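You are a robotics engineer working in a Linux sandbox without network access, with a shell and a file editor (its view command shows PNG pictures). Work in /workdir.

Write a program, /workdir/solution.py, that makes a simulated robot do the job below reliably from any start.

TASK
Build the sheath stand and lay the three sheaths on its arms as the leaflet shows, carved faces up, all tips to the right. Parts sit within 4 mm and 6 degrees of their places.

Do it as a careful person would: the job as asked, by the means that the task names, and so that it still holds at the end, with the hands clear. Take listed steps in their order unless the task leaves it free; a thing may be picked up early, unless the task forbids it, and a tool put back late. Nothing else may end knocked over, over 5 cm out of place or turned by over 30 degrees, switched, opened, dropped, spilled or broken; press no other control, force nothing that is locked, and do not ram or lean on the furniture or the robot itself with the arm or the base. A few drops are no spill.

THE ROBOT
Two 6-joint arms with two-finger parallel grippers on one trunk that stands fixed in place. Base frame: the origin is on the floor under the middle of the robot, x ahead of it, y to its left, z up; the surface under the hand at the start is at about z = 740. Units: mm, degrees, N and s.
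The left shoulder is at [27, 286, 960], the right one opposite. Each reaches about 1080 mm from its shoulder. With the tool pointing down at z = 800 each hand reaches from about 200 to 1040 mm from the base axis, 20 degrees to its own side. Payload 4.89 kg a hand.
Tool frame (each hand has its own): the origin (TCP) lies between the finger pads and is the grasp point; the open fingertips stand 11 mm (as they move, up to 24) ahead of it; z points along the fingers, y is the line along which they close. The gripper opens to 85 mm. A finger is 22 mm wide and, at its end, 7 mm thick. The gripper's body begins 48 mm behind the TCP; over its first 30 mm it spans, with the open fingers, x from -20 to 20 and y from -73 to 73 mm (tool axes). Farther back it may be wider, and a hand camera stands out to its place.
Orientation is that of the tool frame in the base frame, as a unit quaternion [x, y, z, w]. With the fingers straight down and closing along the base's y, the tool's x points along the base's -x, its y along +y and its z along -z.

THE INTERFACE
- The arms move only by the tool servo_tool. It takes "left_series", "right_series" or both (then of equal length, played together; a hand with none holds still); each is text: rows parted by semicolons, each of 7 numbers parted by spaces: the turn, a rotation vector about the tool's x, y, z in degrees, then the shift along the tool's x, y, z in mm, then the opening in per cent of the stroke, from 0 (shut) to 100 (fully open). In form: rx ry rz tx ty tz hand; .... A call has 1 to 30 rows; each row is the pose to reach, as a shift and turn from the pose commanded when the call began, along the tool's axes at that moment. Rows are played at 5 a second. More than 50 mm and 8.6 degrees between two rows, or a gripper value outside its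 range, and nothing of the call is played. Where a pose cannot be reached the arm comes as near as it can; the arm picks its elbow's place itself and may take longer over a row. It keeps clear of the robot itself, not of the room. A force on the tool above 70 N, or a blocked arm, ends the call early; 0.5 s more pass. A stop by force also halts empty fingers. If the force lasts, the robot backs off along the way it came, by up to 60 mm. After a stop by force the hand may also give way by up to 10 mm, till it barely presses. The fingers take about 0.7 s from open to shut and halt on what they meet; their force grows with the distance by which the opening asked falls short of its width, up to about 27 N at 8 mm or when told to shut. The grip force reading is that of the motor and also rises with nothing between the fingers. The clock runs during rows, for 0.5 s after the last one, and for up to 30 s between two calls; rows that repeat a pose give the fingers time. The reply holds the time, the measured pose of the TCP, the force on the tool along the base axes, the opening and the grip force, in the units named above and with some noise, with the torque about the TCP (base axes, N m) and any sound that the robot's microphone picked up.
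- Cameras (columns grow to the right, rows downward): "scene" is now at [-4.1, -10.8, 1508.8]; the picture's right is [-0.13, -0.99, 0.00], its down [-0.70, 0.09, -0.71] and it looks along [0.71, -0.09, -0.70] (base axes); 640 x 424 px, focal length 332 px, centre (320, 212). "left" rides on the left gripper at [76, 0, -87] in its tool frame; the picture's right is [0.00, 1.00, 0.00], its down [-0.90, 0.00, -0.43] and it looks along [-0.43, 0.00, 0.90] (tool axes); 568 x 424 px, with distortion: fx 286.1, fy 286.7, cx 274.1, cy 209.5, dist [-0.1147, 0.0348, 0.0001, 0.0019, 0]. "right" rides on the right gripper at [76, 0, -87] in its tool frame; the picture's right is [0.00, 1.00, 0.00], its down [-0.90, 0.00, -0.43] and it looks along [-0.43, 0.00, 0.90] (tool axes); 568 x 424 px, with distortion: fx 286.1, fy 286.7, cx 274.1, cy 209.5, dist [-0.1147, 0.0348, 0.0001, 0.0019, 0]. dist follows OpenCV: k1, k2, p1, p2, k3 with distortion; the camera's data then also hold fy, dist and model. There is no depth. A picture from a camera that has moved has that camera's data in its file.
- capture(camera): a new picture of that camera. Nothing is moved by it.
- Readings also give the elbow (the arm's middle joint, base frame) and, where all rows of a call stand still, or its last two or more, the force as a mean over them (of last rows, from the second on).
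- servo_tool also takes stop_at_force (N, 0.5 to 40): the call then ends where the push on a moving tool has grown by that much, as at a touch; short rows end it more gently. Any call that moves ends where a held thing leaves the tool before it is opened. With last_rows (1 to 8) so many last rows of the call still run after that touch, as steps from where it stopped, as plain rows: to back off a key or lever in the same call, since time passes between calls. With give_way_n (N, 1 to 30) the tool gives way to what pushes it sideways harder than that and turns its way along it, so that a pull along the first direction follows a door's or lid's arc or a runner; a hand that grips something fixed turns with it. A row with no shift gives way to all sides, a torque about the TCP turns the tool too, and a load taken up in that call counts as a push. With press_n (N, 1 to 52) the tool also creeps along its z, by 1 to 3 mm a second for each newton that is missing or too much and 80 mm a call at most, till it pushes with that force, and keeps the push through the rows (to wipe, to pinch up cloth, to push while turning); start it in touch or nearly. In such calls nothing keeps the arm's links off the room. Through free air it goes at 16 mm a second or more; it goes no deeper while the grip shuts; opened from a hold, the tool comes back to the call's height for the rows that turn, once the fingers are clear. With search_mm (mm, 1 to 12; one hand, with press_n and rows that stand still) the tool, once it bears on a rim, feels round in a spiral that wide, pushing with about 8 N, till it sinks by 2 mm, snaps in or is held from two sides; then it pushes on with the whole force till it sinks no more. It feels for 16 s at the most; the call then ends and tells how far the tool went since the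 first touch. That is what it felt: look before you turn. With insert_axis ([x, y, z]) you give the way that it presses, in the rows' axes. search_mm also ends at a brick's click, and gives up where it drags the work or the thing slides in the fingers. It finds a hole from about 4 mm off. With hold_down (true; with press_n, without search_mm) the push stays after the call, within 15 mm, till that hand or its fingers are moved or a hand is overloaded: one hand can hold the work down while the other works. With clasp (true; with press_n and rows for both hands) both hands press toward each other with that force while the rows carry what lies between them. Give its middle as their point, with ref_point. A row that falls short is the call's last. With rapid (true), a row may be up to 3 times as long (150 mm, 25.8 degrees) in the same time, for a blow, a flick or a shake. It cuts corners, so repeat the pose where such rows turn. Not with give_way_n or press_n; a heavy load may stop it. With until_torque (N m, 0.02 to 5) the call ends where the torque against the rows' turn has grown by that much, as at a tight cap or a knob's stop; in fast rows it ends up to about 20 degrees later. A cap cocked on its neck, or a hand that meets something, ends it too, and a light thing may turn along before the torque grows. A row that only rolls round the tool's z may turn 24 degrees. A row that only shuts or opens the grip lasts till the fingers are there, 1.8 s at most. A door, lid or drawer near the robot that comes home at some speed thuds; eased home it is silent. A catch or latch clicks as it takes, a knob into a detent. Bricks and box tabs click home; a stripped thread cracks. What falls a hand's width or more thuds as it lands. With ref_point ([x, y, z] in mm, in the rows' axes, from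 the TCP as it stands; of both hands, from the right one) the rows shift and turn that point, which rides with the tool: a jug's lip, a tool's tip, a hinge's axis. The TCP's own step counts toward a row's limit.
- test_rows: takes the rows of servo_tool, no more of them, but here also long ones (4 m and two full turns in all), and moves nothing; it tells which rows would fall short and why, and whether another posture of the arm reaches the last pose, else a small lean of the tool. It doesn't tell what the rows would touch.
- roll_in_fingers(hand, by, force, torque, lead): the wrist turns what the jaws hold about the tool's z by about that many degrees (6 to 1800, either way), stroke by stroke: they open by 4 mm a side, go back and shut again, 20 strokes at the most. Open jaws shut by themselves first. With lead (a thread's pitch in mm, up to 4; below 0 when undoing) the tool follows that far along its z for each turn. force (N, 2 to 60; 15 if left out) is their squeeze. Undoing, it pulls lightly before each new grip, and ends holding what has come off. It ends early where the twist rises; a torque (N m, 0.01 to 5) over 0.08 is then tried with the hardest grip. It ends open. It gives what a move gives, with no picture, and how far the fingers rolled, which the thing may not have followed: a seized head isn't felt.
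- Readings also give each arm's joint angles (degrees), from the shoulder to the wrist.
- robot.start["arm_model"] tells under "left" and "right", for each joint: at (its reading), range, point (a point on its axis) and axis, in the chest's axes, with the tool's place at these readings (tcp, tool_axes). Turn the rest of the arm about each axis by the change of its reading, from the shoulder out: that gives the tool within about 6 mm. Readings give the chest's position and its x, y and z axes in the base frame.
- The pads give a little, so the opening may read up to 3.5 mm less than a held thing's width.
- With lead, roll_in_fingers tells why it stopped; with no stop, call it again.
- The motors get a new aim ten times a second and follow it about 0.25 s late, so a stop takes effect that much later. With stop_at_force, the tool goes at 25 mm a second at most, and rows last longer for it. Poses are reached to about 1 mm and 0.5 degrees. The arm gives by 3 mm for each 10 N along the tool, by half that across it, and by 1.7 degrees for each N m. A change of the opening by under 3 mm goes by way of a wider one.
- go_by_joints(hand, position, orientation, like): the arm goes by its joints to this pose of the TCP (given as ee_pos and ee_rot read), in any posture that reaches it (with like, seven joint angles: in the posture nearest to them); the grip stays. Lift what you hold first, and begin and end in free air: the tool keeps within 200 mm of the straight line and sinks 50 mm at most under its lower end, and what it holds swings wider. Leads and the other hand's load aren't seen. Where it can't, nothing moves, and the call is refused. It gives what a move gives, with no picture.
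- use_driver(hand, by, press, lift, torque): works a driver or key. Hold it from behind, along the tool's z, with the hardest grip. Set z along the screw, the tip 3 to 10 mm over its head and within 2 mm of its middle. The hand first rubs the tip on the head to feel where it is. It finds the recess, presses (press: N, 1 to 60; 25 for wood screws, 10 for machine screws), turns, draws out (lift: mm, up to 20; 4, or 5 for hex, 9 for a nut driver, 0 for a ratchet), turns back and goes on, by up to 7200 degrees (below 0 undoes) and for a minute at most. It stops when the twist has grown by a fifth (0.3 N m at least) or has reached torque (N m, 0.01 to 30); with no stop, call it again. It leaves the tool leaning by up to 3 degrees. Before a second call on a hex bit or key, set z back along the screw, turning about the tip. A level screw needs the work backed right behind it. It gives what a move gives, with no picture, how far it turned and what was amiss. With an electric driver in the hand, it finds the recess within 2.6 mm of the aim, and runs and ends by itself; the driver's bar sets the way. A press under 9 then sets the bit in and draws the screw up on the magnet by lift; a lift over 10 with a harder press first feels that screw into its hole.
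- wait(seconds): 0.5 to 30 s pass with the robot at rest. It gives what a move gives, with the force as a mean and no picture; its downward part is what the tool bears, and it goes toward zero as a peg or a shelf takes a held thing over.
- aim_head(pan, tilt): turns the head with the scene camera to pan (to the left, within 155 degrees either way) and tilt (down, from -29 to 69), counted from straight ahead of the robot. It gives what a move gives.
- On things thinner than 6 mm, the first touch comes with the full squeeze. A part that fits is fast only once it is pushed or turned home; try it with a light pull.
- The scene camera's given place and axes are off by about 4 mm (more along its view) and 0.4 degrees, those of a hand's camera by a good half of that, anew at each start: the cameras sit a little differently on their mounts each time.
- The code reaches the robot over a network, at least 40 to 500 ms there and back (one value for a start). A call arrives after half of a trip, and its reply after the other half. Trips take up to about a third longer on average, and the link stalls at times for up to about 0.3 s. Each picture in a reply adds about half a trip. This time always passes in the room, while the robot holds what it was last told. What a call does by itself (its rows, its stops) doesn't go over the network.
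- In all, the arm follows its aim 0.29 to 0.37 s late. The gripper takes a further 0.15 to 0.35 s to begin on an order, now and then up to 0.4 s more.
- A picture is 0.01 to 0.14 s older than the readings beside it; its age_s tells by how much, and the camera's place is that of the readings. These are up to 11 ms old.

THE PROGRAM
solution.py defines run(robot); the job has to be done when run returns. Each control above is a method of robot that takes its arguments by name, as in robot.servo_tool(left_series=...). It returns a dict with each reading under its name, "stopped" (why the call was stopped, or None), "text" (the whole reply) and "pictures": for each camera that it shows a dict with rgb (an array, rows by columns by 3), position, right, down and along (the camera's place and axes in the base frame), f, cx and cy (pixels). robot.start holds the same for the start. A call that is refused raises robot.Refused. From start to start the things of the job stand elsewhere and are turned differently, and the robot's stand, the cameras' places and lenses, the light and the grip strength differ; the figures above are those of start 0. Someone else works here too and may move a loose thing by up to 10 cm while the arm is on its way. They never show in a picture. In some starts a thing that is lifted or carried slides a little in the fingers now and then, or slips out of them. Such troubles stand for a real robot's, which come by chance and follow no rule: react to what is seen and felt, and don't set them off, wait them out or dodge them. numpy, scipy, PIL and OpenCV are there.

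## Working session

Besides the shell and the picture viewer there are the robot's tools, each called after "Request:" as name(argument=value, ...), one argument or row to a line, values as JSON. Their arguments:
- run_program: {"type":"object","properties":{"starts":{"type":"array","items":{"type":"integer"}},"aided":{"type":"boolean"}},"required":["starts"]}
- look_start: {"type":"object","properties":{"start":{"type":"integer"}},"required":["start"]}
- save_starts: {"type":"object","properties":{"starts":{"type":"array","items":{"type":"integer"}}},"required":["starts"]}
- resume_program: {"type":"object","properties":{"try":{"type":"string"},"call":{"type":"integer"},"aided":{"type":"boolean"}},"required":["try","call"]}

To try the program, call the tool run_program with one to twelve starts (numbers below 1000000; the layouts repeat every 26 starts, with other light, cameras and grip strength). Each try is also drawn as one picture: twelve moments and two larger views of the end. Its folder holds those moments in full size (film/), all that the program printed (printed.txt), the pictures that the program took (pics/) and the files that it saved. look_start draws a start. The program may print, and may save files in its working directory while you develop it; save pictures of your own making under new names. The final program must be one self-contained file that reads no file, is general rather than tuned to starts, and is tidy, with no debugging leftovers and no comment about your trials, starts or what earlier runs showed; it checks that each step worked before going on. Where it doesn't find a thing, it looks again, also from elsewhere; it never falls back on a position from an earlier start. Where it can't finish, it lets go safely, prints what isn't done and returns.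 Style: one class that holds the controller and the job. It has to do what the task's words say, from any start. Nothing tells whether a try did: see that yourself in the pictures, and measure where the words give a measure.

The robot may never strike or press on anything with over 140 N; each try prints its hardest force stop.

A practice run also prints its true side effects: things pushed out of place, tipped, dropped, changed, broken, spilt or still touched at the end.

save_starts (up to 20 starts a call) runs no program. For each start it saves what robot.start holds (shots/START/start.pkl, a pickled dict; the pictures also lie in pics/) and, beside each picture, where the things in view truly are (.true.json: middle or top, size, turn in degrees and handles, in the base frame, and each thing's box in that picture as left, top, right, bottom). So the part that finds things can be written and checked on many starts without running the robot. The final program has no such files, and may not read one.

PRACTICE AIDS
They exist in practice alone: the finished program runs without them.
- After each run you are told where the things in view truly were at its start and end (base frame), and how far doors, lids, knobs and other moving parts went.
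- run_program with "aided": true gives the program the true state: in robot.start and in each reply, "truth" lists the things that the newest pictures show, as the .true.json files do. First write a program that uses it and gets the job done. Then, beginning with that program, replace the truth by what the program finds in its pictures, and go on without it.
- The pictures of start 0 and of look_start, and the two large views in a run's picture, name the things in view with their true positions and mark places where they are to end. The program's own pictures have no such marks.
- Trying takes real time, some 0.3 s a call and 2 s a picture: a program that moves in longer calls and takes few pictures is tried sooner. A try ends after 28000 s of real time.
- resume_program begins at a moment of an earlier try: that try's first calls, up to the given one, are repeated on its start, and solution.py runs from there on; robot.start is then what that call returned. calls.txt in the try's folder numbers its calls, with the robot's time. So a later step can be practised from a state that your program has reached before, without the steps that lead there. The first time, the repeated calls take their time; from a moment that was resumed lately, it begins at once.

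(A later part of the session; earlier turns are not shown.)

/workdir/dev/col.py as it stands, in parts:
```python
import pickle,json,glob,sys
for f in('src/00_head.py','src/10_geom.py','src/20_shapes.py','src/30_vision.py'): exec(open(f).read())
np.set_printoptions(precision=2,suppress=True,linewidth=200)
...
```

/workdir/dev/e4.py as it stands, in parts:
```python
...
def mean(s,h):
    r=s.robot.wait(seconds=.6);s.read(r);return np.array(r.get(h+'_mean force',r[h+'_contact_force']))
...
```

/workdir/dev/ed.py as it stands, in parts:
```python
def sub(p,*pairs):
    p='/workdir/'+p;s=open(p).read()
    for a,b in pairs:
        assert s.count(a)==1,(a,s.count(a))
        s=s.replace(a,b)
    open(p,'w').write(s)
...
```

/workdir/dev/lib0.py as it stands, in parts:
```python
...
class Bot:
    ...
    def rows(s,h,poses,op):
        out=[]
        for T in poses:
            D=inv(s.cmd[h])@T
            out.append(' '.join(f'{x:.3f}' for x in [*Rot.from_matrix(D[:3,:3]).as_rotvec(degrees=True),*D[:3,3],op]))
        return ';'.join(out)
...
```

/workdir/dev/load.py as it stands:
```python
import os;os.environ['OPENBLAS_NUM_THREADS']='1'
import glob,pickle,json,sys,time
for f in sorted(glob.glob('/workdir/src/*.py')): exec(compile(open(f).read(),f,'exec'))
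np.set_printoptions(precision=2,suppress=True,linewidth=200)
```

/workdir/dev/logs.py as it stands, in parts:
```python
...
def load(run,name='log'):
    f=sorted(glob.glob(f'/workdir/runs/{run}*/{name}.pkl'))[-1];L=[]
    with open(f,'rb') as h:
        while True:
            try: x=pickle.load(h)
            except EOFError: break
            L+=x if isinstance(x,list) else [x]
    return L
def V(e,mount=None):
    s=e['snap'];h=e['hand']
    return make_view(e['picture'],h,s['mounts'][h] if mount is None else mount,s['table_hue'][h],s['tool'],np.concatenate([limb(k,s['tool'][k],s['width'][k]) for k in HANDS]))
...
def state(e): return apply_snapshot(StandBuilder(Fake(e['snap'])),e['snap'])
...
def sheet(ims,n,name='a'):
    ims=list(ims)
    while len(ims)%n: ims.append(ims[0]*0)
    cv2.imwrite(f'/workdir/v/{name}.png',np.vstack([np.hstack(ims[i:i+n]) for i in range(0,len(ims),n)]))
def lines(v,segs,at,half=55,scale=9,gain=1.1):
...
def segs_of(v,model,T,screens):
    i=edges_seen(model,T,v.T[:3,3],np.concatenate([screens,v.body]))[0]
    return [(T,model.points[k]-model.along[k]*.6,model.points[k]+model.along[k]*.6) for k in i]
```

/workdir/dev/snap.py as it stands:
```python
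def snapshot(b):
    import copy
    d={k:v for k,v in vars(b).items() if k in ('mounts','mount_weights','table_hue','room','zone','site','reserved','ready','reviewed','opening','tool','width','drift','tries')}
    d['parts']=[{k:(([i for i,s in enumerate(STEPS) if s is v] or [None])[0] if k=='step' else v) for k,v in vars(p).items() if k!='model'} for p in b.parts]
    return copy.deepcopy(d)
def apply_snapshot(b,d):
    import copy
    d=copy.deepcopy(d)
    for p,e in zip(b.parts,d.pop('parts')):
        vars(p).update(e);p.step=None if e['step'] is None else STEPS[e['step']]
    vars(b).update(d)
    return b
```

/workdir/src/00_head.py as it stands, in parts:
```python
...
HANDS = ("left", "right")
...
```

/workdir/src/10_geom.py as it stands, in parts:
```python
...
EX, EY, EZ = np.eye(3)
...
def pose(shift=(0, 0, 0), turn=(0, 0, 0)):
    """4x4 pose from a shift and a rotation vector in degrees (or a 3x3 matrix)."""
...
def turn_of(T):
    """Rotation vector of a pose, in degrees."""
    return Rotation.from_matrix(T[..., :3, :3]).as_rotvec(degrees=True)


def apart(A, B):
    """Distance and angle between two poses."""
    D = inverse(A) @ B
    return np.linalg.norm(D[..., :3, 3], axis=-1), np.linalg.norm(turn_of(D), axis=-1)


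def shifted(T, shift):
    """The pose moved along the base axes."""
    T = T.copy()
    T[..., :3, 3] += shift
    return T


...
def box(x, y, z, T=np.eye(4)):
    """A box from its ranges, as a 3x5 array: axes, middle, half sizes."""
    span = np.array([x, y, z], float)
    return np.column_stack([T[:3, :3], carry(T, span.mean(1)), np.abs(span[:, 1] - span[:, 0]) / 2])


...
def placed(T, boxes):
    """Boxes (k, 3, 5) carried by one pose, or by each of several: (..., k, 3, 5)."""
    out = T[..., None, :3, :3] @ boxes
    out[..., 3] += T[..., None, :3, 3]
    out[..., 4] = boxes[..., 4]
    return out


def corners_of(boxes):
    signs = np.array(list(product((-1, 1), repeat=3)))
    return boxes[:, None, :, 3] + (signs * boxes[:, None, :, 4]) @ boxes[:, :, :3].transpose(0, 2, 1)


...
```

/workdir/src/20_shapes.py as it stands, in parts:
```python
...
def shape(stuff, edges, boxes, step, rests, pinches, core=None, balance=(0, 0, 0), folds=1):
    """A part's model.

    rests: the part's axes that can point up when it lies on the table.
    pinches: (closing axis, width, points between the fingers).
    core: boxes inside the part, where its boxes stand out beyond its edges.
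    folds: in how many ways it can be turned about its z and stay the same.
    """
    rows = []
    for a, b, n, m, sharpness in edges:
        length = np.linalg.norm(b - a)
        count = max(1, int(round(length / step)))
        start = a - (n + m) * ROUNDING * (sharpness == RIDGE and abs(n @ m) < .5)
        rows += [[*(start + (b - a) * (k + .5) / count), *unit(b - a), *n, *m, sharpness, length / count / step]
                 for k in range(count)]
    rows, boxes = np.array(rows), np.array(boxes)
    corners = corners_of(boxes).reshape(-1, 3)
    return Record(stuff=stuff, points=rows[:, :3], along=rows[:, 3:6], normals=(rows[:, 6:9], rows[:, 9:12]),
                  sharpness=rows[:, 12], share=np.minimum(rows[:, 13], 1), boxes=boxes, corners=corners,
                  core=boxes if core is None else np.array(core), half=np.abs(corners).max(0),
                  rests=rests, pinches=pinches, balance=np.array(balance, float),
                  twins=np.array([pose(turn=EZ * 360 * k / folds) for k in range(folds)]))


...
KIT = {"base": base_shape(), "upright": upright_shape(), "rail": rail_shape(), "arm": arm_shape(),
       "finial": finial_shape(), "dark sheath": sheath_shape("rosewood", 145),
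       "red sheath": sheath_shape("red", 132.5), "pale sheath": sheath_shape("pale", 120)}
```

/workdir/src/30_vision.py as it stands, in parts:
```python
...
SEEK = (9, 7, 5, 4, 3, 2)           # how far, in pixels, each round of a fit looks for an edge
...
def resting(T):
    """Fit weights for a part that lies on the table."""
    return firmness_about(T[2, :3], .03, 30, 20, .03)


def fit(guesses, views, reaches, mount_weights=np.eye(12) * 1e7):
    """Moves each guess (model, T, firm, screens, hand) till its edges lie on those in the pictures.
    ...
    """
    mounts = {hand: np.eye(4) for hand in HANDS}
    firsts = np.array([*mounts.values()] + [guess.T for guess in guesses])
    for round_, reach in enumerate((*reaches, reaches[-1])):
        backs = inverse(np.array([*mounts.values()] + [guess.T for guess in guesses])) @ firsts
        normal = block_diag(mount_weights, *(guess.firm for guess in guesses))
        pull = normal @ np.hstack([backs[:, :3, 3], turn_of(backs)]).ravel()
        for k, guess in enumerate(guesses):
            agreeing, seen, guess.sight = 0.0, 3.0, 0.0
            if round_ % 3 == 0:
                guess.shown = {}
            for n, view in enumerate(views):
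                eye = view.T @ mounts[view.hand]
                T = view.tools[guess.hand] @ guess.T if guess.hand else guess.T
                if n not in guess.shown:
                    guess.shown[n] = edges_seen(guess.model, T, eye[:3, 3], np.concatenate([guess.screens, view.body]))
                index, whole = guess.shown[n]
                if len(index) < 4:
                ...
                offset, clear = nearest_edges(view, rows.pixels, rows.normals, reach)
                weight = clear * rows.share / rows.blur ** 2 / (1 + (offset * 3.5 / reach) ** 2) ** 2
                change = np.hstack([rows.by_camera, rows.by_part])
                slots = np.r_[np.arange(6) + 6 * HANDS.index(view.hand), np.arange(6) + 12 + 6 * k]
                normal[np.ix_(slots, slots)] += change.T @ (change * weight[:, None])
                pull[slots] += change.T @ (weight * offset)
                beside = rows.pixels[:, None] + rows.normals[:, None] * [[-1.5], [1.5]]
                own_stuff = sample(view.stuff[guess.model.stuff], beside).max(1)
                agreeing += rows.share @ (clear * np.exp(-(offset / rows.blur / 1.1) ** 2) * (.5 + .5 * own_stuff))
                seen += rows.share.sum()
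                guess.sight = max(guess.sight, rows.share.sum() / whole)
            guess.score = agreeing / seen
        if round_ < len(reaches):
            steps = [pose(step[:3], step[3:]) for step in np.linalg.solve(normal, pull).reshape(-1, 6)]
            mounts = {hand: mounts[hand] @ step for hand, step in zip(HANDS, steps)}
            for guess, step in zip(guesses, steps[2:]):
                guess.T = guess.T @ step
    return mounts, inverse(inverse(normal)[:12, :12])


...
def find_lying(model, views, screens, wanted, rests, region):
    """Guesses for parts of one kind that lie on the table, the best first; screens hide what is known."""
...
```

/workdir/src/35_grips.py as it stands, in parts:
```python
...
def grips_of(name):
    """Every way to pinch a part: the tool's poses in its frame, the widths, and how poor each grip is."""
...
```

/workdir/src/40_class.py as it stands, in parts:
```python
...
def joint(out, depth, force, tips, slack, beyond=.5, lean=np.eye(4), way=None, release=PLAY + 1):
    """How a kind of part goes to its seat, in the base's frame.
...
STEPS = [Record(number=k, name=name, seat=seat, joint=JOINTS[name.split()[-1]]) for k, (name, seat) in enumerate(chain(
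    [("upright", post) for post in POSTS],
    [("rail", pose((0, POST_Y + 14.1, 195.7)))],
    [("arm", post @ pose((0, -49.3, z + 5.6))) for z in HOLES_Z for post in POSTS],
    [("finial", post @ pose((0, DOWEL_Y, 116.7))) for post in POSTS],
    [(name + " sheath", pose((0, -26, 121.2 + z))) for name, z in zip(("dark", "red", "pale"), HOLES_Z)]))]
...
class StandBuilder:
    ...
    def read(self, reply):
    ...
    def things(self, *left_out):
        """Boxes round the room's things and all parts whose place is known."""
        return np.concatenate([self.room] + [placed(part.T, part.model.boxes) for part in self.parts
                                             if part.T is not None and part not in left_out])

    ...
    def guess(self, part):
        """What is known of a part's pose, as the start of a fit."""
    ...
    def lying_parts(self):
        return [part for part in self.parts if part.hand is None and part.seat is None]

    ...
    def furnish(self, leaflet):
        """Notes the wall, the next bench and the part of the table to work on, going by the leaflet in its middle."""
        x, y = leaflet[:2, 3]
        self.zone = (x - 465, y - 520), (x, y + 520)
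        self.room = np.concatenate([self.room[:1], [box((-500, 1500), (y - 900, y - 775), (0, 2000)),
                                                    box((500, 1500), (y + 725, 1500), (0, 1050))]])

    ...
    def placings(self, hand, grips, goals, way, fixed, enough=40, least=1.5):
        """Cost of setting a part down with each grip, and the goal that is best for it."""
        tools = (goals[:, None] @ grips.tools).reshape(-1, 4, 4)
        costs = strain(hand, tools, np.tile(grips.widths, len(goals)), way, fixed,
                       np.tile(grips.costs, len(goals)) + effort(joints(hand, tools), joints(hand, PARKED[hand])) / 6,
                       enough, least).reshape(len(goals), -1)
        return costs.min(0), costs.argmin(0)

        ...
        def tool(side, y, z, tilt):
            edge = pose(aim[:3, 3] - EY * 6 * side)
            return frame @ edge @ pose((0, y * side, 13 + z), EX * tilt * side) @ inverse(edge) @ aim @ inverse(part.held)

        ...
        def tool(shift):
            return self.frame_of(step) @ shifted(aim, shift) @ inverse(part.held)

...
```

View /workdir/v/a.png

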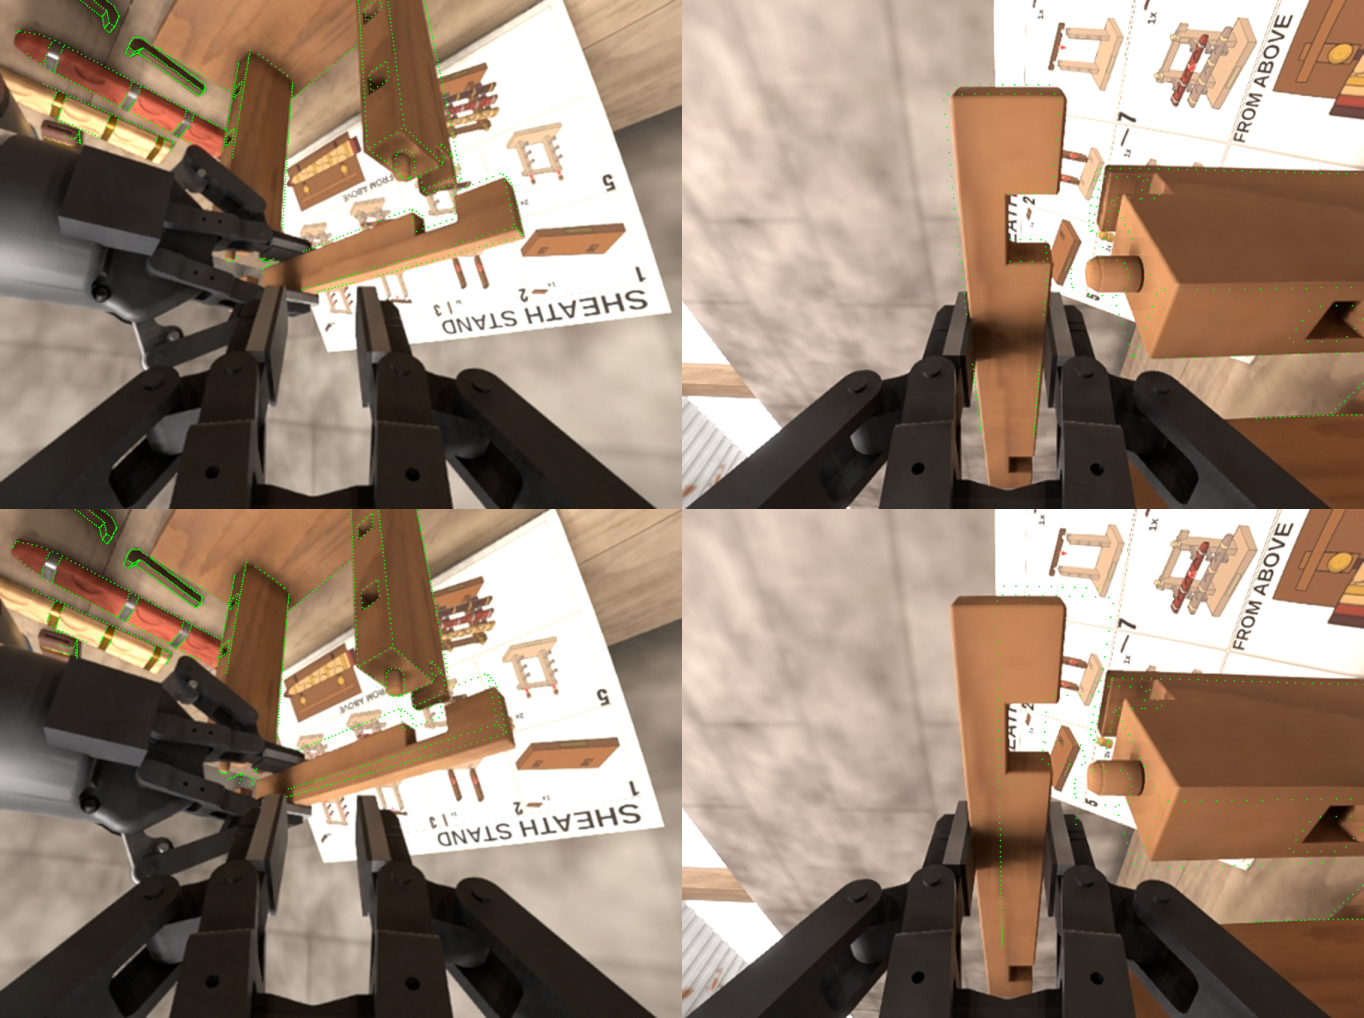

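```bash
cd /workdir; cat > t.py <<'EOF'
exec(open('/workdir/dev/logs.py').read())
M=load('017_start31','marks');b=state(M[2])
import sys
for x in (830,875,920):
  for y in ((0,70,130) if sys.argv[1]=='0' else (-70,-130)):
    for yaw in (-115,-102,-90,-78,-65):
        T=pose((x,y,754),EZ*yaw)
        back=corners_of(placed(T,KIT['base'].core)).reshape(-1,3)[:,0].max()
        leaflet=pose((max(back+22,1026),y*.5,740))
        b.room=np.array([box((-8, 8), (-218, 218), (0, 305), leaflet @ pose(turn=EY * 27))]);b.furnish(leaflet)
        out=[]
        for k,step in enumerate(STEPS):
            fixed=np.concatenate([b.room,placed(T,KIT['base'].boxes)]+[placed(T@s.seat,KIT[s.name].boxes) for s in STEPS[:k]])
            goals=T@step.seat@KIT[step.name].twins@step.joint.lean;way=step.joint.way@T[:3,:3].T
            part=Record(name=step.name)
            n=[np.isfinite(b.placings(h,grips_of(step.name),goals[:1] if step.name=='finial' else goals,way,fixed,30)[0]).sum() for h in HANDS]
            out.append('%d/%d'%tuple(min(v,99) for v in n))
        print(x,y,yaw,' '.join(f'{o:>5}' for o in out),flush=True)
EOF
(python3 t.py 0 > /tmp/s0.txt &  python3 t.py 1 > /tmp/s1.txt; wait); cat /tmp/s0.txt /tmp/s1.txt
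```

```text
830 0 -115 13/40 13/62 99/88 14/24 14/24 22/30 22/31 29/37 30/70  20/4 16/32 83/32 95/37 99/46
830 0 -102 48/64 13/55 99/92 14/24 18/24 22/41 31/40 33/52 42/70 16/10 10/36 83/50 93/55 99/64
830 0 -90 48/53 20/48 94/94 21/24 24/21 34/40 40/34 56/55 49/56 16/10 10/16 71/73 78/78 88/88
830 0 -78 55/46 21/48 92/99 24/18 24/14 40/31 41/22 70/47 46/33 36/12 10/16 51/83 58/93 68/99
830 0 -65 62/13  0/13 88/99 24/14 24/14 31/22 30/22 70/33 31/29 32/16  4/20 33/83 40/94 50/99
830 70 -115 13/40 13/44 99/74 21/15 14/24 34/14 22/31 50/19 29/68  20/2 16/10 83/24 94/29 99/38
830 70 -102 48/60 13/57 99/80 14/30 14/24 24/36 22/40 31/39 30/72  16/6 10/14 79/50 95/55 99/64
830 70 -90 48/53 13/48 99/90 14/24 24/24 28/40 37/37 45/49 50/63 38/10 10/16 78/68 88/73 99/82
830 70 -78 48/46 19/48 99/99 24/23 24/14 40/36 40/22 70/49 51/33 38/12 10/20 61/83 68/88 78/99
830 70 -65 55/13  0/13 99/99 30/14 24/14 37/22 31/22 72/31 37/28 34/18  4/16 33/83 40/94 50/99
830 130 -115 13/35 13/44 99/56  24/0 14/18  43/0 22/25  61/7 31/66  20/2 30/10 79/14 90/19 99/28
830 130 -102 40/32 13/67 99/60 14/20 14/26 22/18 22/39 31/23 31/66  30/4 16/14 74/46 95/51 99/60
830 130 -90 48/43 13/48 99/66 14/24 24/24 28/35 37/40 41/43 50/62  36/8 10/16 74/68 85/73 99/82
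830 130 -78 48/13 20/48 99/84 24/24 24/15 43/36 40/26 69/46 53/42 40/12 10/16 64/83 75/88 86/99
830 130 -65 57/13 16/13 99/99 24/14 24/14 41/22 31/22 79/31 41/31 36/14  6/16 43/81 50/92 60/99
875 0 -115 13/40 13/62 99/82 15/22 14/24 26/24 22/31 33/27 28/66  20/4 16/10 83/32 95/37 99/46
875 0 -102 13/63 13/55 99/86 14/24 15/24 22/39 28/40 32/49 37/66 16/10 10/14 83/56 95/61 99/70
875 0 -90 48/46 13/48 90/90 21/24 24/21 34/40 40/34 54/49 43/54 16/10 10/16 75/79 82/84 94/94
875 0 -78 55/13 20/13 86/99 24/15 24/14 40/28 39/22 66/42 43/32 14/12 10/16 51/83 58/95 68/99
875 0 -65 62/13  0/13 82/99 24/14 22/15 31/22 24/26 66/31 21/33 10/16  4/20 33/83 40/94 50/99
875 70 -115 13/38 13/44 99/54  21/0 14/24  34/0 22/31  50/7 29/64  20/4 16/10 83/32 94/37 99/46
875 70 -102 13/29 13/55 99/64 14/27 14/24 22/28 22/40 29/31 29/68  16/6 14/14 83/50 95/55 99/64
875 70 -90 48/18 13/48 94/78 14/24 24/24 22/37 37/37 37/45 46/59 16/10 10/16 83/68 90/73 99/82
875 70 -78 48/13 19/13 90/96 24/21 24/14 40/33 40/22 68/43 47/31 16/12 10/20 69/83 76/90 86/99
875 70 -65 57/13 14/13 90/99 30/14 24/14 37/22 31/22 70/29 31/27 36/16  4/16 33/83 40/94 50/99
875 130 -115  13/0 13/44 99/28  24/0 14/24  37/0 22/31  53/7 29/64  20/0 20/10 88/16 94/23 99/32
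875 130 -102  13/0 13/67 99/36  14/0 14/24  22/0 22/40  29/7 30/66  16/4 16/14 83/48 95/55 99/64
875 130 -90  48/0 13/48 99/58 14/20 21/24 22/28 34/38 34/34 47/58  20/4 10/16 83/68 90/73 99/82
875 130 -78 48/11 20/13 98/86 24/23 24/14 39/32 40/22 63/39 49/33 40/12 10/16 69/83 76/88 86/99
875 130 -65 55/13 16/13 96/99 24/14 30/14 40/21 37/22 76/27 43/28 36/10  6/14 51/81 58/92 68/99
920 0 -115 13/31 13/62 99/56  15/2 14/28  28/4 22/35  32/9 26/66  20/4 14/10 83/32 94/37 99/46
920 0 -102  13/2 13/55 99/64 14/22 14/24 22/33 22/40 31/38 25/62  16/6 10/14 83/62 95/67 99/76
920 0 -90 48/12 12/48 80/80 21/24 24/21 34/36 36/34 50/44 38/50 16/10 10/16 81/83 88/88 99/99
920 0 -78 55/13  2/13 64/99 24/14 22/14 40/22 33/22 62/30 32/31 14/12  6/16 59/83 66/94 76/99
920 0 -65 62/13  0/13 56/99 28/14  2/15 35/22  4/28 66/29  3/32 10/14  4/20 33/83 40/94 50/99
920 70 -115  13/0 13/44 99/20  21/0 14/24  34/0 22/31  46/7 27/56  20/0 16/10 83/26 94/33 99/42
920 70 -102  13/0 13/55 99/34  14/4 14/24  22/4 22/40 29/11 28/64  16/4 14/14 83/50 95/55 99/64
920 70 -90  48/0 13/44 99/62 14/21 24/24 22/29 37/37 36/35 40/55  16/4 10/16 83/73 90/78 99/88
920 70 -78 48/11 18/13 82/90 24/21 24/14 37/29 39/22 63/35 43/28 16/10 10/16 69/83 76/92 86/99
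920 70 -65 67/13  4/13 74/99 24/14 23/14 41/21 24/21 70/27 23/24 14/10  4/12 41/83 48/94 58/99
920 130 -115  13/0 13/44  99/0  24/0 14/24  37/0 22/30  49/0 28/56  20/0 20/10 88/12 94/18 99/27
920 130 -102  13/0 13/63  99/6  14/0 14/24  22/0 22/39  28/2 28/62  16/0 16/14 83/34 95/43 99/54
920 130 -90  46/0 13/13 99/12  14/4 21/24  22/6 34/36 33/12 43/53  20/2 10/16 83/62 90/69 99/78
920 130 -78  48/0 20/13 90/16 24/19 24/14 37/25 40/21 57/27 45/29  16/4 10/14 69/81 76/88 86/99
920 130 -65 55/11 19/13 86/12 24/12 30/14 40/18 36/20 72/21 35/22  14/8  8/10 51/83 58/93 68/99
830 -70 -115 13/40 13/55 99/99 14/24 14/30 22/31 22/37 28/43 28/72  16/4 16/34 83/32 95/37 99/46
830 -70 -102 48/52 13/48 99/99 14/24 23/24 22/40 36/40 33/57 43/70 20/10 10/38 83/61 90/69 99/78
830 -70 -90 48/46 20/48 90/99 24/24 24/14 37/37 40/28 63/56 43/45 16/12 10/38 69/74 76/83 86/94
830 -70 -78 57/46 20/48 80/99 24/14 30/14 40/22 36/24 72/35 33/31 14/12  6/16 51/79 58/93 68/99
830 -70 -65 44/16  0/13 74/99 24/14 15/21 31/22 14/34 68/29 13/47 10/16  2/20 15/83 22/95 32/99
830 -130 -115 13/58 13/57 99/99 14/24 14/24 22/31 22/41 31/47 26/79  16/6 12/36 83/48 95/53 99/62
830 -130 -102 48/53 13/48 84/99 15/24 24/24 26/40 36/43 42/59 40/69 16/10 10/40 83/63 90/70 99/80
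830 -130 -90 48/46 16/48 66/99 24/24 24/14 40/37 35/28 62/55 37/41 16/12  8/36 69/71 76/80 86/95
830 -130 -78 67/46  0/40 60/99 26/14 20/14 39/22 18/22 66/34 17/31 14/16  4/30 39/74 46/89 56/99
830 -130 -65 44/22  0/13 56/99 18/14  0/24 25/22  0/43 66/31  1/58 10/30  2/20 15/83 22/94 32/99
875 -70 -115 13/54 13/57 99/90 14/24 14/30 22/31 22/37 27/37 26/70  16/4 14/36 83/38 95/43 99/52
875 -70 -102 13/52 13/48 96/90 14/24 21/24 22/40 33/40 31/53 37/68 20/10 10/16 83/68 90/73 99/82
875 -70 -90 48/46 18/48 78/94 24/24 24/14 37/37 37/22 59/52 39/37 16/12 10/16 69/83 76/88 86/99
875 -70 -78 55/38  0/13 64/99 24/14 27/14 40/22 28/22 68/34 25/29 14/16  6/16 51/81 58/92 68/99
875 -70 -65 44/13  0/13 54/99 24/14  0/21 31/22  0/34 64/29  1/47 10/16  4/20 31/83 38/95 48/99
875 -130 -115 13/58 13/55 99/96 14/30 14/24 22/37 21/40 28/49 24/76  14/6 10/36 83/50 95/55 99/64
875 -130 -102 13/53 11/48 86/98 14/24 23/24 22/40 32/39 33/55 34/63 16/10 10/40 83/68 90/73 99/82
875 -130 -90 48/46  0/48 58/99 24/21 20/14 38/34 28/22 58/52 28/34 16/12  4/20 69/80 76/89 86/99
875 -130 -78 67/40  0/13 36/99 24/14  0/14 40/22  0/22 66/33  1/29 14/16  4/16 47/83 56/94 68/99
875 -130 -65 44/13  0/13 28/99 24/14  0/24 31/22  0/37 64/29  1/50 10/20  0/20 13/86 22/95 32/99
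920 -70 -115 13/44 13/67 99/74 14/23 14/24 21/24 21/41 24/29 24/70  12/4 10/14 83/46 95/51 99/60
920 -70 -102 13/51 11/48 90/82 14/24 21/24 22/39 29/37 28/49 31/63 16/10 10/16 83/68 92/73 99/82
920 -70 -90 44/38  0/48 62/99 24/24 21/14 37/37 29/22 55/46 29/36 16/12  4/16 69/83 76/88 86/99
920 -70 -78 55/13  0/13 34/99 24/14  4/14 40/22  4/22 64/33  5/29 14/16  4/16 49/81 58/92 68/99
920 -70 -65 44/13  0/13 20/99 24/14  0/21 31/22  0/34 56/27  1/43 10/16  0/20 27/83 36/95 46/99
920 -130 -115 13/61 11/55 12/86 14/30 12/24 20/36 18/40 22/41 21/72  10/8  8/14 83/50 95/55 99/64
920 -130 -102 13/53  0/48 16/90 14/24 19/24 21/40 25/37 29/51 26/57 14/10  4/16 79/68 90/73 99/82
920 -130 -90 13/46  0/46 12/99 24/21  4/14 36/34  6/22 53/48  9/33 16/12  2/20 59/83 70/90 82/99
920 -130 -78 63/13  0/13  6/99 24/14  0/14 39/22  0/22 62/31  1/28 14/18  0/16 33/83 44/94 56/99
920 -130 -65 44/13  0/13  0/99 24/14  0/24 30/22  0/37 56/28  0/46 10/20  0/20  8/86 18/95 31/99
```

```bash
cd /workdir && cat dev/ed.py && cat > t.py <<'EOF'
exec(open('/workdir/dev/logs.py').read())
import re
for run in sys.argv[1:]:
    L=load(run);txt=open(glob.glob(f'/workdir/runs/{run}*/printed.txt')[0]).read()
    for m in re.finditer(r'close (\w+) ([a-z ]+) \[\d+s c\d+ v(\d+)',txt):
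        e=L[int(m[3])-1];b=state(e)
        if any(p.hand for p in b.parts): continue
        v=V(e);c=[p for p in b.lying_parts() if p.name==m[2] and p.T is not None]
        if not c: continue
        part=min(c,key=lambda p:apart(p.T,b.tool[m[1]])[0])
        g=b.guess(part);fit([g],[v],SEEK);t=time.time()
        x,y=g.T[:2,3];r=part.model.half.max()+40
        R=find_lying(part.model,[v],b.things(part),1,part.model.rests,((x-r,x+r),(y-r,y+r)))
        if g.score<.6 or R and R[0].score>g.score+.03: print(run,m[3],part.name,f'{g.score:.2f}/{g.sight:.1f}',[(round(q.score,2),round(q.sight,1),np.round(apart(g.T,q.T),1)) for q in R],f'{time.time()-t:.1f}s')
EOF
python3 t.py 017_start46 017_start34 017_start29 017_start42 017_start47 017_start27
```

```text
def sub(p,*pairs):
    p='/workdir/'+p;s=open(p).read()
    for a,b in pairs:
        assert s.count(a)==1,(a,s.count(a))
        s=s.replace(a,b)
    open(p,'w').write(s)
def swap(path,a,b,new):
    s=open('/workdir/'+path).read();i=s.index(a);j=s.index(b,i);open('/workdir/'+path,'w').write(s[:i]+new+s[j:])
C='src/40_class.py'
017_start46 71 arm 0.40/1.0 [(np.float64(0.7), np.float64(1.0), array([ 8.1, 90. ]))] 0.3s
017_start34 86 arm 0.64/1.0 [(np.float64(0.79), np.float64(1.0), array([7.7, 0.2]))] 0.4s
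017_start34 109 dark sheath 0.55/0.8 [(np.float64(0.61), np.float64(0.8), array([10.2,  0. ]))] 1.0s
017_start29 9 finial 0.56/1.0 [(np.float64(0.56), np.float64(1.0), array([ 0.2, 10.9]))] 0.4s
017_start29 58 arm 0.36/1.0 [(np.float64(0.66), np.float64(1.0), array([6.1, 1.3]))] 0.5s
017_start29 112 dark sheath 0.43/0.8 [(np.float64(0.33), np.float64(0.5), array([122.3, 180. ]))] 1.3s
017_start42 29 finial 0.58/1.0 [(np.float64(0.58), np.float64(1.0), array([0.1, 9.9]))] 0.4s
017_start42 65 arm 0.66/1.0 [(np.float64(0.73), np.float64(1.0), array([17.2,  0.2]))] 0.5s
017_start42 120 finial 0.38/1.0 [(np.float64(0.3), np.float64(1.0), array([ 4. , 96.3]))] 0.3s
017_start42 145 pale sheath 0.57/0.9 [] 0.1s
017_start27 9 arm 0.56/1.0 [(np.float64(0.47), np.float64(1.0), array([3.5, 0.1]))] 0.4s
017_start27 74 arm 0.66/1.0 [(np.float64(0.73), np.float64(1.0), array([0.1, 0.4]))] 0.5s
```

```bash
cd /workdir && cat > t.py <<'EOF'
exec(open('/workdir/dev/logs.py').read())
import re
for run in sys.argv[1:]:
    L=load(run);txt=open(glob.glob(f'/workdir/runs/{run}*/printed.txt')[0]).read()
    for m in re.finditer(r'close (\w+) ([a-z ]+) \[\d+s c\d+ v(\d+)',txt):
        e=L[int(m[3])-1];b=state(e)
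        if any(p.hand for p in b.parts): continue
        v=V(e);c=[p for p in b.lying_parts() if p.name==m[2] and p.T is not None]
        if not c: continue
        part=min(c,key=lambda p:apart(p.T,b.tool[m[1]])[0])
        g=b.guess(part);fit([g],[v],SEEK);t=time.time()
        g0=b.guess(part);fit([g0],[v],(3,2))
        x,y=g.T[:2,3];r=part.model.half.max()+40
        R=find_lying(part.model,[v],b.things(part),1,part.model.rests,((x-r,x+r),(y-r,y+r)))
        tr=[np.array(t['centre']) for t in e['truth'] if part.name.split()[0] in t['name'].split()]
        if not tr: continue
        err=lambda T:round(min(np.linalg.norm(c-T[:3,3]) for c in tr),1)
        if g.score<.55 or R and R[0].score>g.score+.05 or err(g.T)>2.2: print(run,m[3],part.name,'prior',err(part.T),f'near {g0.score:.2f}',err(g0.T),f'fit {g.score:.2f}/{g.sight:.1f}',err(g.T),'rival',*[f'{q.score:.2f}/{q.sight:.1f} {err(q.T)}' for q in R])
EOF
python3 t.py 017_start46 017_start34 017_start29 017_start42 017_start47 > /tmp/a.txt & python3 t.py 017_start27 017_start33 017_start36 017_start37 017_start51 016_start9 016_start0 016_start22; wait; cat /tmp/a.txt
```

```text
017_start27 74 arm prior 0.7 near 0.66 0.7 fit 0.66/1.0 0.8 rival 0.73/1.0 0.7
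016_start9 50 arm prior 10.7 near 0.51 11.2 fit 0.55/1.0 9.1 rival 0.68/0.9 5.5
016_start9 71 arm prior 11.1 near 0.63 11.5 fit 0.64/1.0 13.2 rival 0.70/1.0 6.1
016_start0 132 dark sheath prior 0.5 near 0.51 0.6 fit 0.51/0.8 0.7 rival 0.58/0.8 9.7
017_start46 71 arm prior 7.9 near 0.40 8.0 fit 0.40/1.0 8.1 rival 0.70/1.0 1.4
017_start34 86 arm prior 8.7 near 0.64 8.9 fit 0.64/1.0 8.9 rival 0.79/1.0 1.3
017_start34 109 dark sheath prior 0.4 near 0.54 0.5 fit 0.55/0.8 0.5 rival 0.61/0.8 10.6
017_start29 25 upright prior 2.7 near 0.62 2.5 fit 0.74/1.0 2.4 rival 0.74/1.0 2.6
017_start29 58 arm prior 1.1 near 0.33 1.3 fit 0.36/1.0 1.2 rival 0.66/1.0 6.7
017_start29 112 dark sheath prior 5.2 near 0.08 5.0 fit 0.43/0.8 1.3 rival 0.33/0.5 123.2
017_start42 65 arm prior 12.9 near 0.65 12.1 fit 0.66/1.0 12.1 rival 0.73/1.0 5.2
017_start42 120 finial prior 1.1 near 0.36 0.8 fit 0.38/1.0 0.6 rival 0.30/1.0 4.5
```

```bash
cd /workdir && cat > t.py <<'EOF'
exec(open('/workdir/dev/logs.py').read())
ims=[]
for run,k in (('017_start34',86),('017_start42',65),('016_start9',50),('016_start9',71),('017_start29',58),('017_start42',120)):
    L=load(run);e=L[k-1];b=state(e);v=V(e)
    part=min([p for p in b.lying_parts() if p.T is not None],key=lambda p:apart(p.T,b.tool[e['hand']])[0])
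    t=min([t for t in e['truth'] if part.name in t['name']],key=lambda t:np.linalg.norm(t['centre']-part.T[:3,3]))
    print(run,k,part.T[:3,3],turn_of(part.T),t['centre'],t['yaw'],t['tilt'])
    x,y=part.T[:2,3];r=part.model.half.max()+40
    R=find_lying(part.model,[v],b.things(part),1,part.model.rests,((x-r,x+r),(y-r,y+r)))
    print('   rival',R[0].T[:3,3],turn_of(R[0].T))
    ims.append(np.vstack([lines(v,segs_of(v,part.model,T,b.things(part)),part.T[:3,3],half=85,scale=3,gain=1.0)[:,130:380] for T in (part.T,R[0].T)]))
sheet(ims,6)
EOF
python3 t.py
```

```text
017_start34 86 [ 671.27 -229.17  751.5 ] [ -0.    -0.   -90.02] [680.0, -229.0, 751.0] -90.0 0
   rival [ 678.79 -228.91  751.5 ] [ -0.    -0.   -89.95]
017_start42 65 [ 792.49 -426.5   751.5 ] [  0.    -0.   -59.95] [782.0, -434.0, 751.0] -60.0 0
   rival [ 776.6  -436.14  751.5 ] [  0.     0.   -59.76]
016_start9 50 [643.49  69.37 751.5 ] [ -0.     0.   177.61] [643.0, 80.0, 751.0] 178.0 0
   rival [643.6   85.41 751.5 ] [  0.     0.   177.49]
016_start9 71 [ 665.95 -428.75  751.5 ] [ -0.    -0.   -89.75] [677.0, -429.0, 751.0] -90.0 0
   rival [ 670.91 -428.96  751.5 ] [  0.     0.   -89.67]
017_start29 58 [676.72   9.65 751.5 ] [  -0.     -0.   -157.58] [676.0, 9.0, 751.0] -157.0 0
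   rival [672.95  14.91 751.5 ] [  -0.    -0.  -157.4]
017_start42 120 [ 608.33 -328.24  754.5 ] [  -0.      0.   -114.56] [609.0, -329.0, 755.0] -54.0 0
   rival [ 608.66 -328.75  754.5 ] [ 0.    0.   90.01]
```

View /workdir/v/a.png

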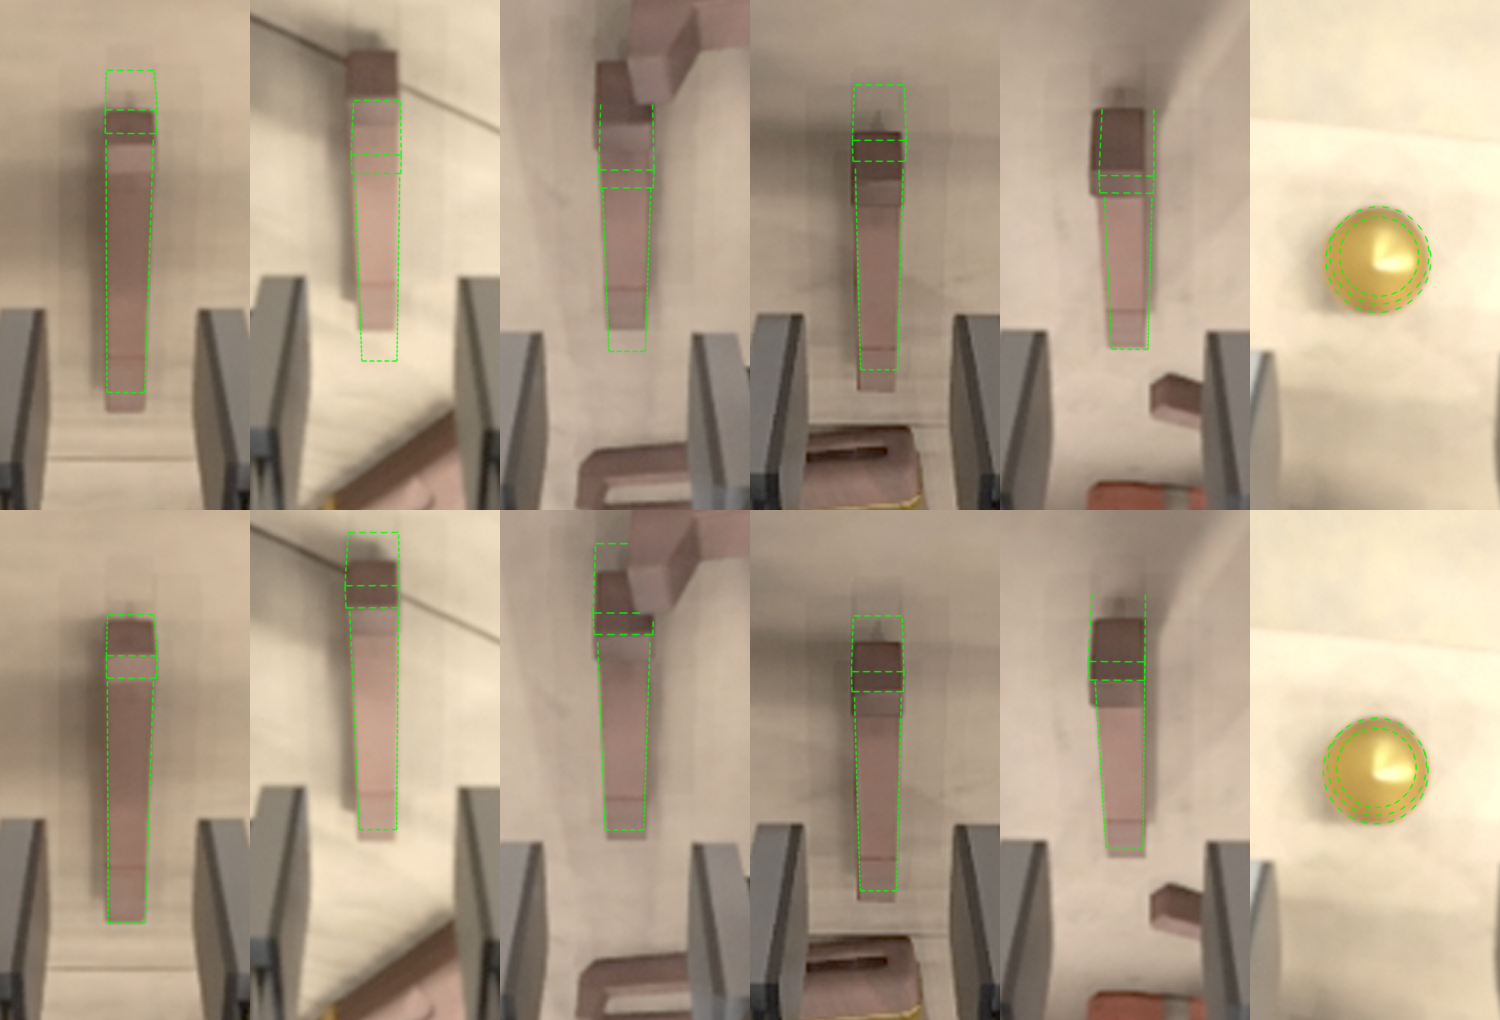

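```bash
cd /workdir && python3 - <<'EOF'
exec(open('dev/ed.py').read())
sub('src/30_vision.py',
("""            agreeing, seen, guess.sight = 0.0, 3.0, 0.0
""","""            agreeing, seen, guess.sight = np.zeros(2), np.array([3.0, 1.0]), 0.0
"""),
("""                agreeing += rows.share @ (clear * np.exp(-(offset / rows.blur / 1.1) ** 2) * (.5 + .5 * own_stuff))
                seen += rows.share.sum()
""","""                shares = rows.share * np.array([np.ones(len(index)), guess.model.crosswise[index]])
                agreeing += shares @ (clear * np.exp(-(offset / rows.blur / 1.1) ** 2) * (.5 + .5 * own_stuff))
                seen += shares.sum(1)
"""),
("""            guess.score = agreeing / seen
""","""            guess.score, guess.merit = agreeing[0] / seen[0], (agreeing / seen).mean()
"""))
sub('src/20_shapes.py',
("""    corners = corners_of(boxes).reshape(-1, 3)
""","""    corners = corners_of(boxes).reshape(-1, 3)
    length = np.eye(3)[corners.max(0).argmax()]
"""),
("""                  rests=rests, pinches""","""                  length=length, crosswise=np.abs(rows[:, 3:6] @ length) < .8,
                  rests=rests, pinches"""))
EOF
cat > t.py <<'EOF'
exec(open('/workdir/dev/logs.py').read())
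import re
out=[]
for run in sys.argv[2:]:
    L=load(run);txt=open(glob.glob(f'/workdir/runs/{run}*/printed.txt')[0]).read()
    for m in re.finditer(r'close (\w+) ([a-z ]+) \[\d+s c\d+ v(\d+)',txt):
        e=L[int(m[3])-1];b=state(e)
        if any(p.hand for p in b.parts): continue
        v=V(e);c=[p for p in b.lying_parts() if p.name==m[2] and p.T is not None]
        if not c: continue
        part=min(c,key=lambda p:apart(p.T,b.tool[m[1]])[0]);model=part.model
        g=b.guess(part);fit([g],[v],SEEK);t=time.time()
        x,y=g.T[:2,3];r=part.model.half.max()+40
        R=find_lying(part.model,[v],b.things(part),1,part.model.rests,((x-r,x+r),(y-r,y+r)))
        tr=[np.array(t['centre']) for t in e['truth'] if part.name.split()[0] in t['name'].split()]
        if not tr: continue
        err=lambda T:round(min(np.linalg.norm(c-T[:3,3]) for c in tr),1)
        Q=[]
        for T in [g.T]+[q.T for q in R if apart(q.T,g.T)[1]>20]:
            along=T[:3,:3]@model.length;along=along if abs(along[2])<.5 else EX
            for a in (-12,-6,0,6,12):
                for s in (-2,2):
                    P=shifted(T,along*a+np.cross(EZ,along)*s);Q.append(Record(**{**vars(g),'T':P,'firm':resting(P)}))
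        fit(Q,[v],SEEK)
        out.append((run,m[3],part.name,(g.score,g.merit,err(g.T)),[(q.score,q.merit,err(q.T),apart(q.T,g.T)[1]) for q in Q]))
pickle.dump(out,open(f'/tmp/o{sys.argv[1]}.pkl','wb'))
EOF
python3 t.py 0 017_start46 017_start34 017_start29 017_start42 017_start47 016_start22 & python3 t.py 1 017_start27 017_start33 017_start36 017_start37 017_start51 016_start9 016_start0 ; wait
cat > t2.py <<'EOF'
import pickle,numpy as np
O=pickle.load(open('/tmp/o0.pkl','rb'))+pickle.load(open('/tmp/o1.pkl','rb'))
print(len(O))
for run,k,name,g,Q in O:
    bs=max(Q,key=lambda q:q[0]);bm=max(Q,key=lambda q:q[1])
    if g[2]>2.2 or bm[2]>2.2 or bm[3]>20 or g[0]<.5: print(run,k,name,np.round(g,2),'by score',np.round(bs,2),'by merit',np.round(bm,2))
EOF
python3 t2.py
```

```text
213
017_start46 71 arm [0.4  0.31 8.1 ] by score [ 0.7   0.66  1.4  90.  ] by merit [ 0.7   0.66  1.4  90.  ]
017_start34 18 upright [0.88 0.83 1.6 ] by score [  0.88   0.83   1.6  180.  ] by merit [  0.88   0.83   1.6  180.  ]
017_start34 86 arm [0.64 0.41 8.9 ] by score [0.8  0.73 0.6  0.23] by merit [0.8  0.73 0.6  0.23]
017_start34 95 finial [0.67 0.63 0.7 ] by score [  0.7    0.69   0.6  177.23] by merit [  0.7    0.69   0.6  177.23]
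017_start34 102 finial [0.73 0.72 0.7 ] by score [0.75 0.74 2.3  2.77] by merit [  0.75   0.75   0.8  177.8 ]
017_start34 109 dark sheath [0.55 0.49 0.5 ] by score [ 0.61  0.52 10.6   0.04] by merit [ 0.61  0.52 10.6   0.04]
017_start34 127 pale sheath [0.68 0.6  0.5 ] by score [  0.68   0.6    0.5  180.  ] by merit [  0.68   0.6    0.5  180.  ]
017_start29 25 upright [0.74 0.59 2.4 ] by score [0.74 0.59 2.5  0.01] by merit [0.74 0.59 2.5  0.01]
017_start29 34 rail [0.86 0.83 1.1 ] by score [  0.86   0.83   1.1  180.  ] by merit [  0.86   0.83   1.1  180.  ]
017_start29 58 arm [0.36 0.34 1.2 ] by score [0.77 0.67 1.1  1.76] by merit [0.77 0.67 1.1  1.76]
017_start29 98 finial [0.64 0.62 0.6 ] by score [0.66 0.63 0.9  4.37] by merit [ 0.64  0.63  0.5  41.58]
017_start29 112 dark sheath [0.43 0.36 1.3 ] by score [0.61 0.59 0.6  0.4 ] by merit [0.61 0.59 0.6  0.4 ]
017_start42 65 arm [ 0.66  0.59 12.1 ] by score [0.79 0.7  1.   0.11] by merit [0.79 0.7  1.   0.11]
017_start42 120 finial [0.38 0.38 0.6 ] by score [0.38 0.38 0.6  0.01] by merit [0.38 0.38 0.6  0.01]
017_start47 17 upright [0.71 0.62 1.3 ] by score [0.71 0.62 1.3  0.  ] by merit [6.90e-01 6.90e-01 1.69e+01 1.00e-02]
017_start47 96 dark sheath [0.66 0.54 0.7 ] by score [  0.66   0.54   0.7  180.  ] by merit [  0.66   0.54   0.7  180.  ]
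017_start47 105 red sheath [0.75 0.66 0.7 ] by score [0.75 0.66 0.7  0.01] by merit [  0.75   0.66   0.7  180.  ]
016_start22 114 pale sheath [0.7  0.68 1.7 ] by score [  0.71   0.68   1.7  180.  ] by merit [  0.71   0.68   1.7  180.  ]
017_start27 81 finial [0.7  0.66 0.7 ] by score [0.74 0.74 2.3  3.84] by merit [0.74 0.74 2.3  3.84]
017_start36 83 finial [0.58 0.55 1.3 ] by score [  0.6    0.58   1.2  175.57] by merit [  0.6    0.59   1.1  167.17]
017_start36 97 dark sheath [0.57 0.48 0.9 ] by score [  0.59   0.52   1.3  180.  ] by merit [  0.59   0.52   1.3  180.  ]
017_start37 85 finial [0.69 0.68 0.5 ] by score [  0.69   0.7    0.6  179.32] by merit [  0.69   0.7    0.6  179.32]
017_start51 9 finial [0.74 0.75 1.7 ] by score [  0.75   0.75   1.6  176.05] by merit [  0.75   0.75   1.6  176.05]
017_start51 83 finial [0.62 0.6  1.  ] by score [  0.61   0.59   1.   165.99] by merit [  0.6   0.6   1.1 169.8]
017_start51 106 red sheath [0.71 0.61 0.2 ] by score [7.1e-01 6.2e-01 1.0e-01 1.8e+02] by merit [7.1e-01 6.2e-01 1.0e-01 1.8e+02]
016_start9 23 upright [0.86 0.79 0.9 ] by score [0.86 0.79 0.9  0.  ] by merit [  0.86   0.79   0.9  180.  ]
016_start9 50 arm [0.55 0.42 9.1 ] by score [0.73 0.68 0.8  0.08] by merit [0.73 0.68 0.8  0.08]
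016_start9 71 arm [ 0.64  0.44 13.2 ] by score [0.76 0.71 0.6  0.15] by merit [0.76 0.71 0.6  0.15]
016_start9 101 finial [0.69 0.66 0.5 ] by score [  0.72   0.7    0.6  169.19] by merit [  0.72   0.7    0.6  169.19]
016_start0 14 upright [0.79 0.68 1.  ] by score [  0.88   0.78  31.6  179.95] by merit [  0.88   0.78  31.6  179.95]
016_start0 32 rail [0.9  0.87 0.6 ] by score [  0.9    0.87   0.6  180.  ] by merit [  0.9    0.87   0.6  180.  ]
016_start0 132 dark sheath [0.51 0.46 0.7 ] by score [0.59 0.51 9.7  0.03] by merit [0.59 0.51 9.7  0.03]
```

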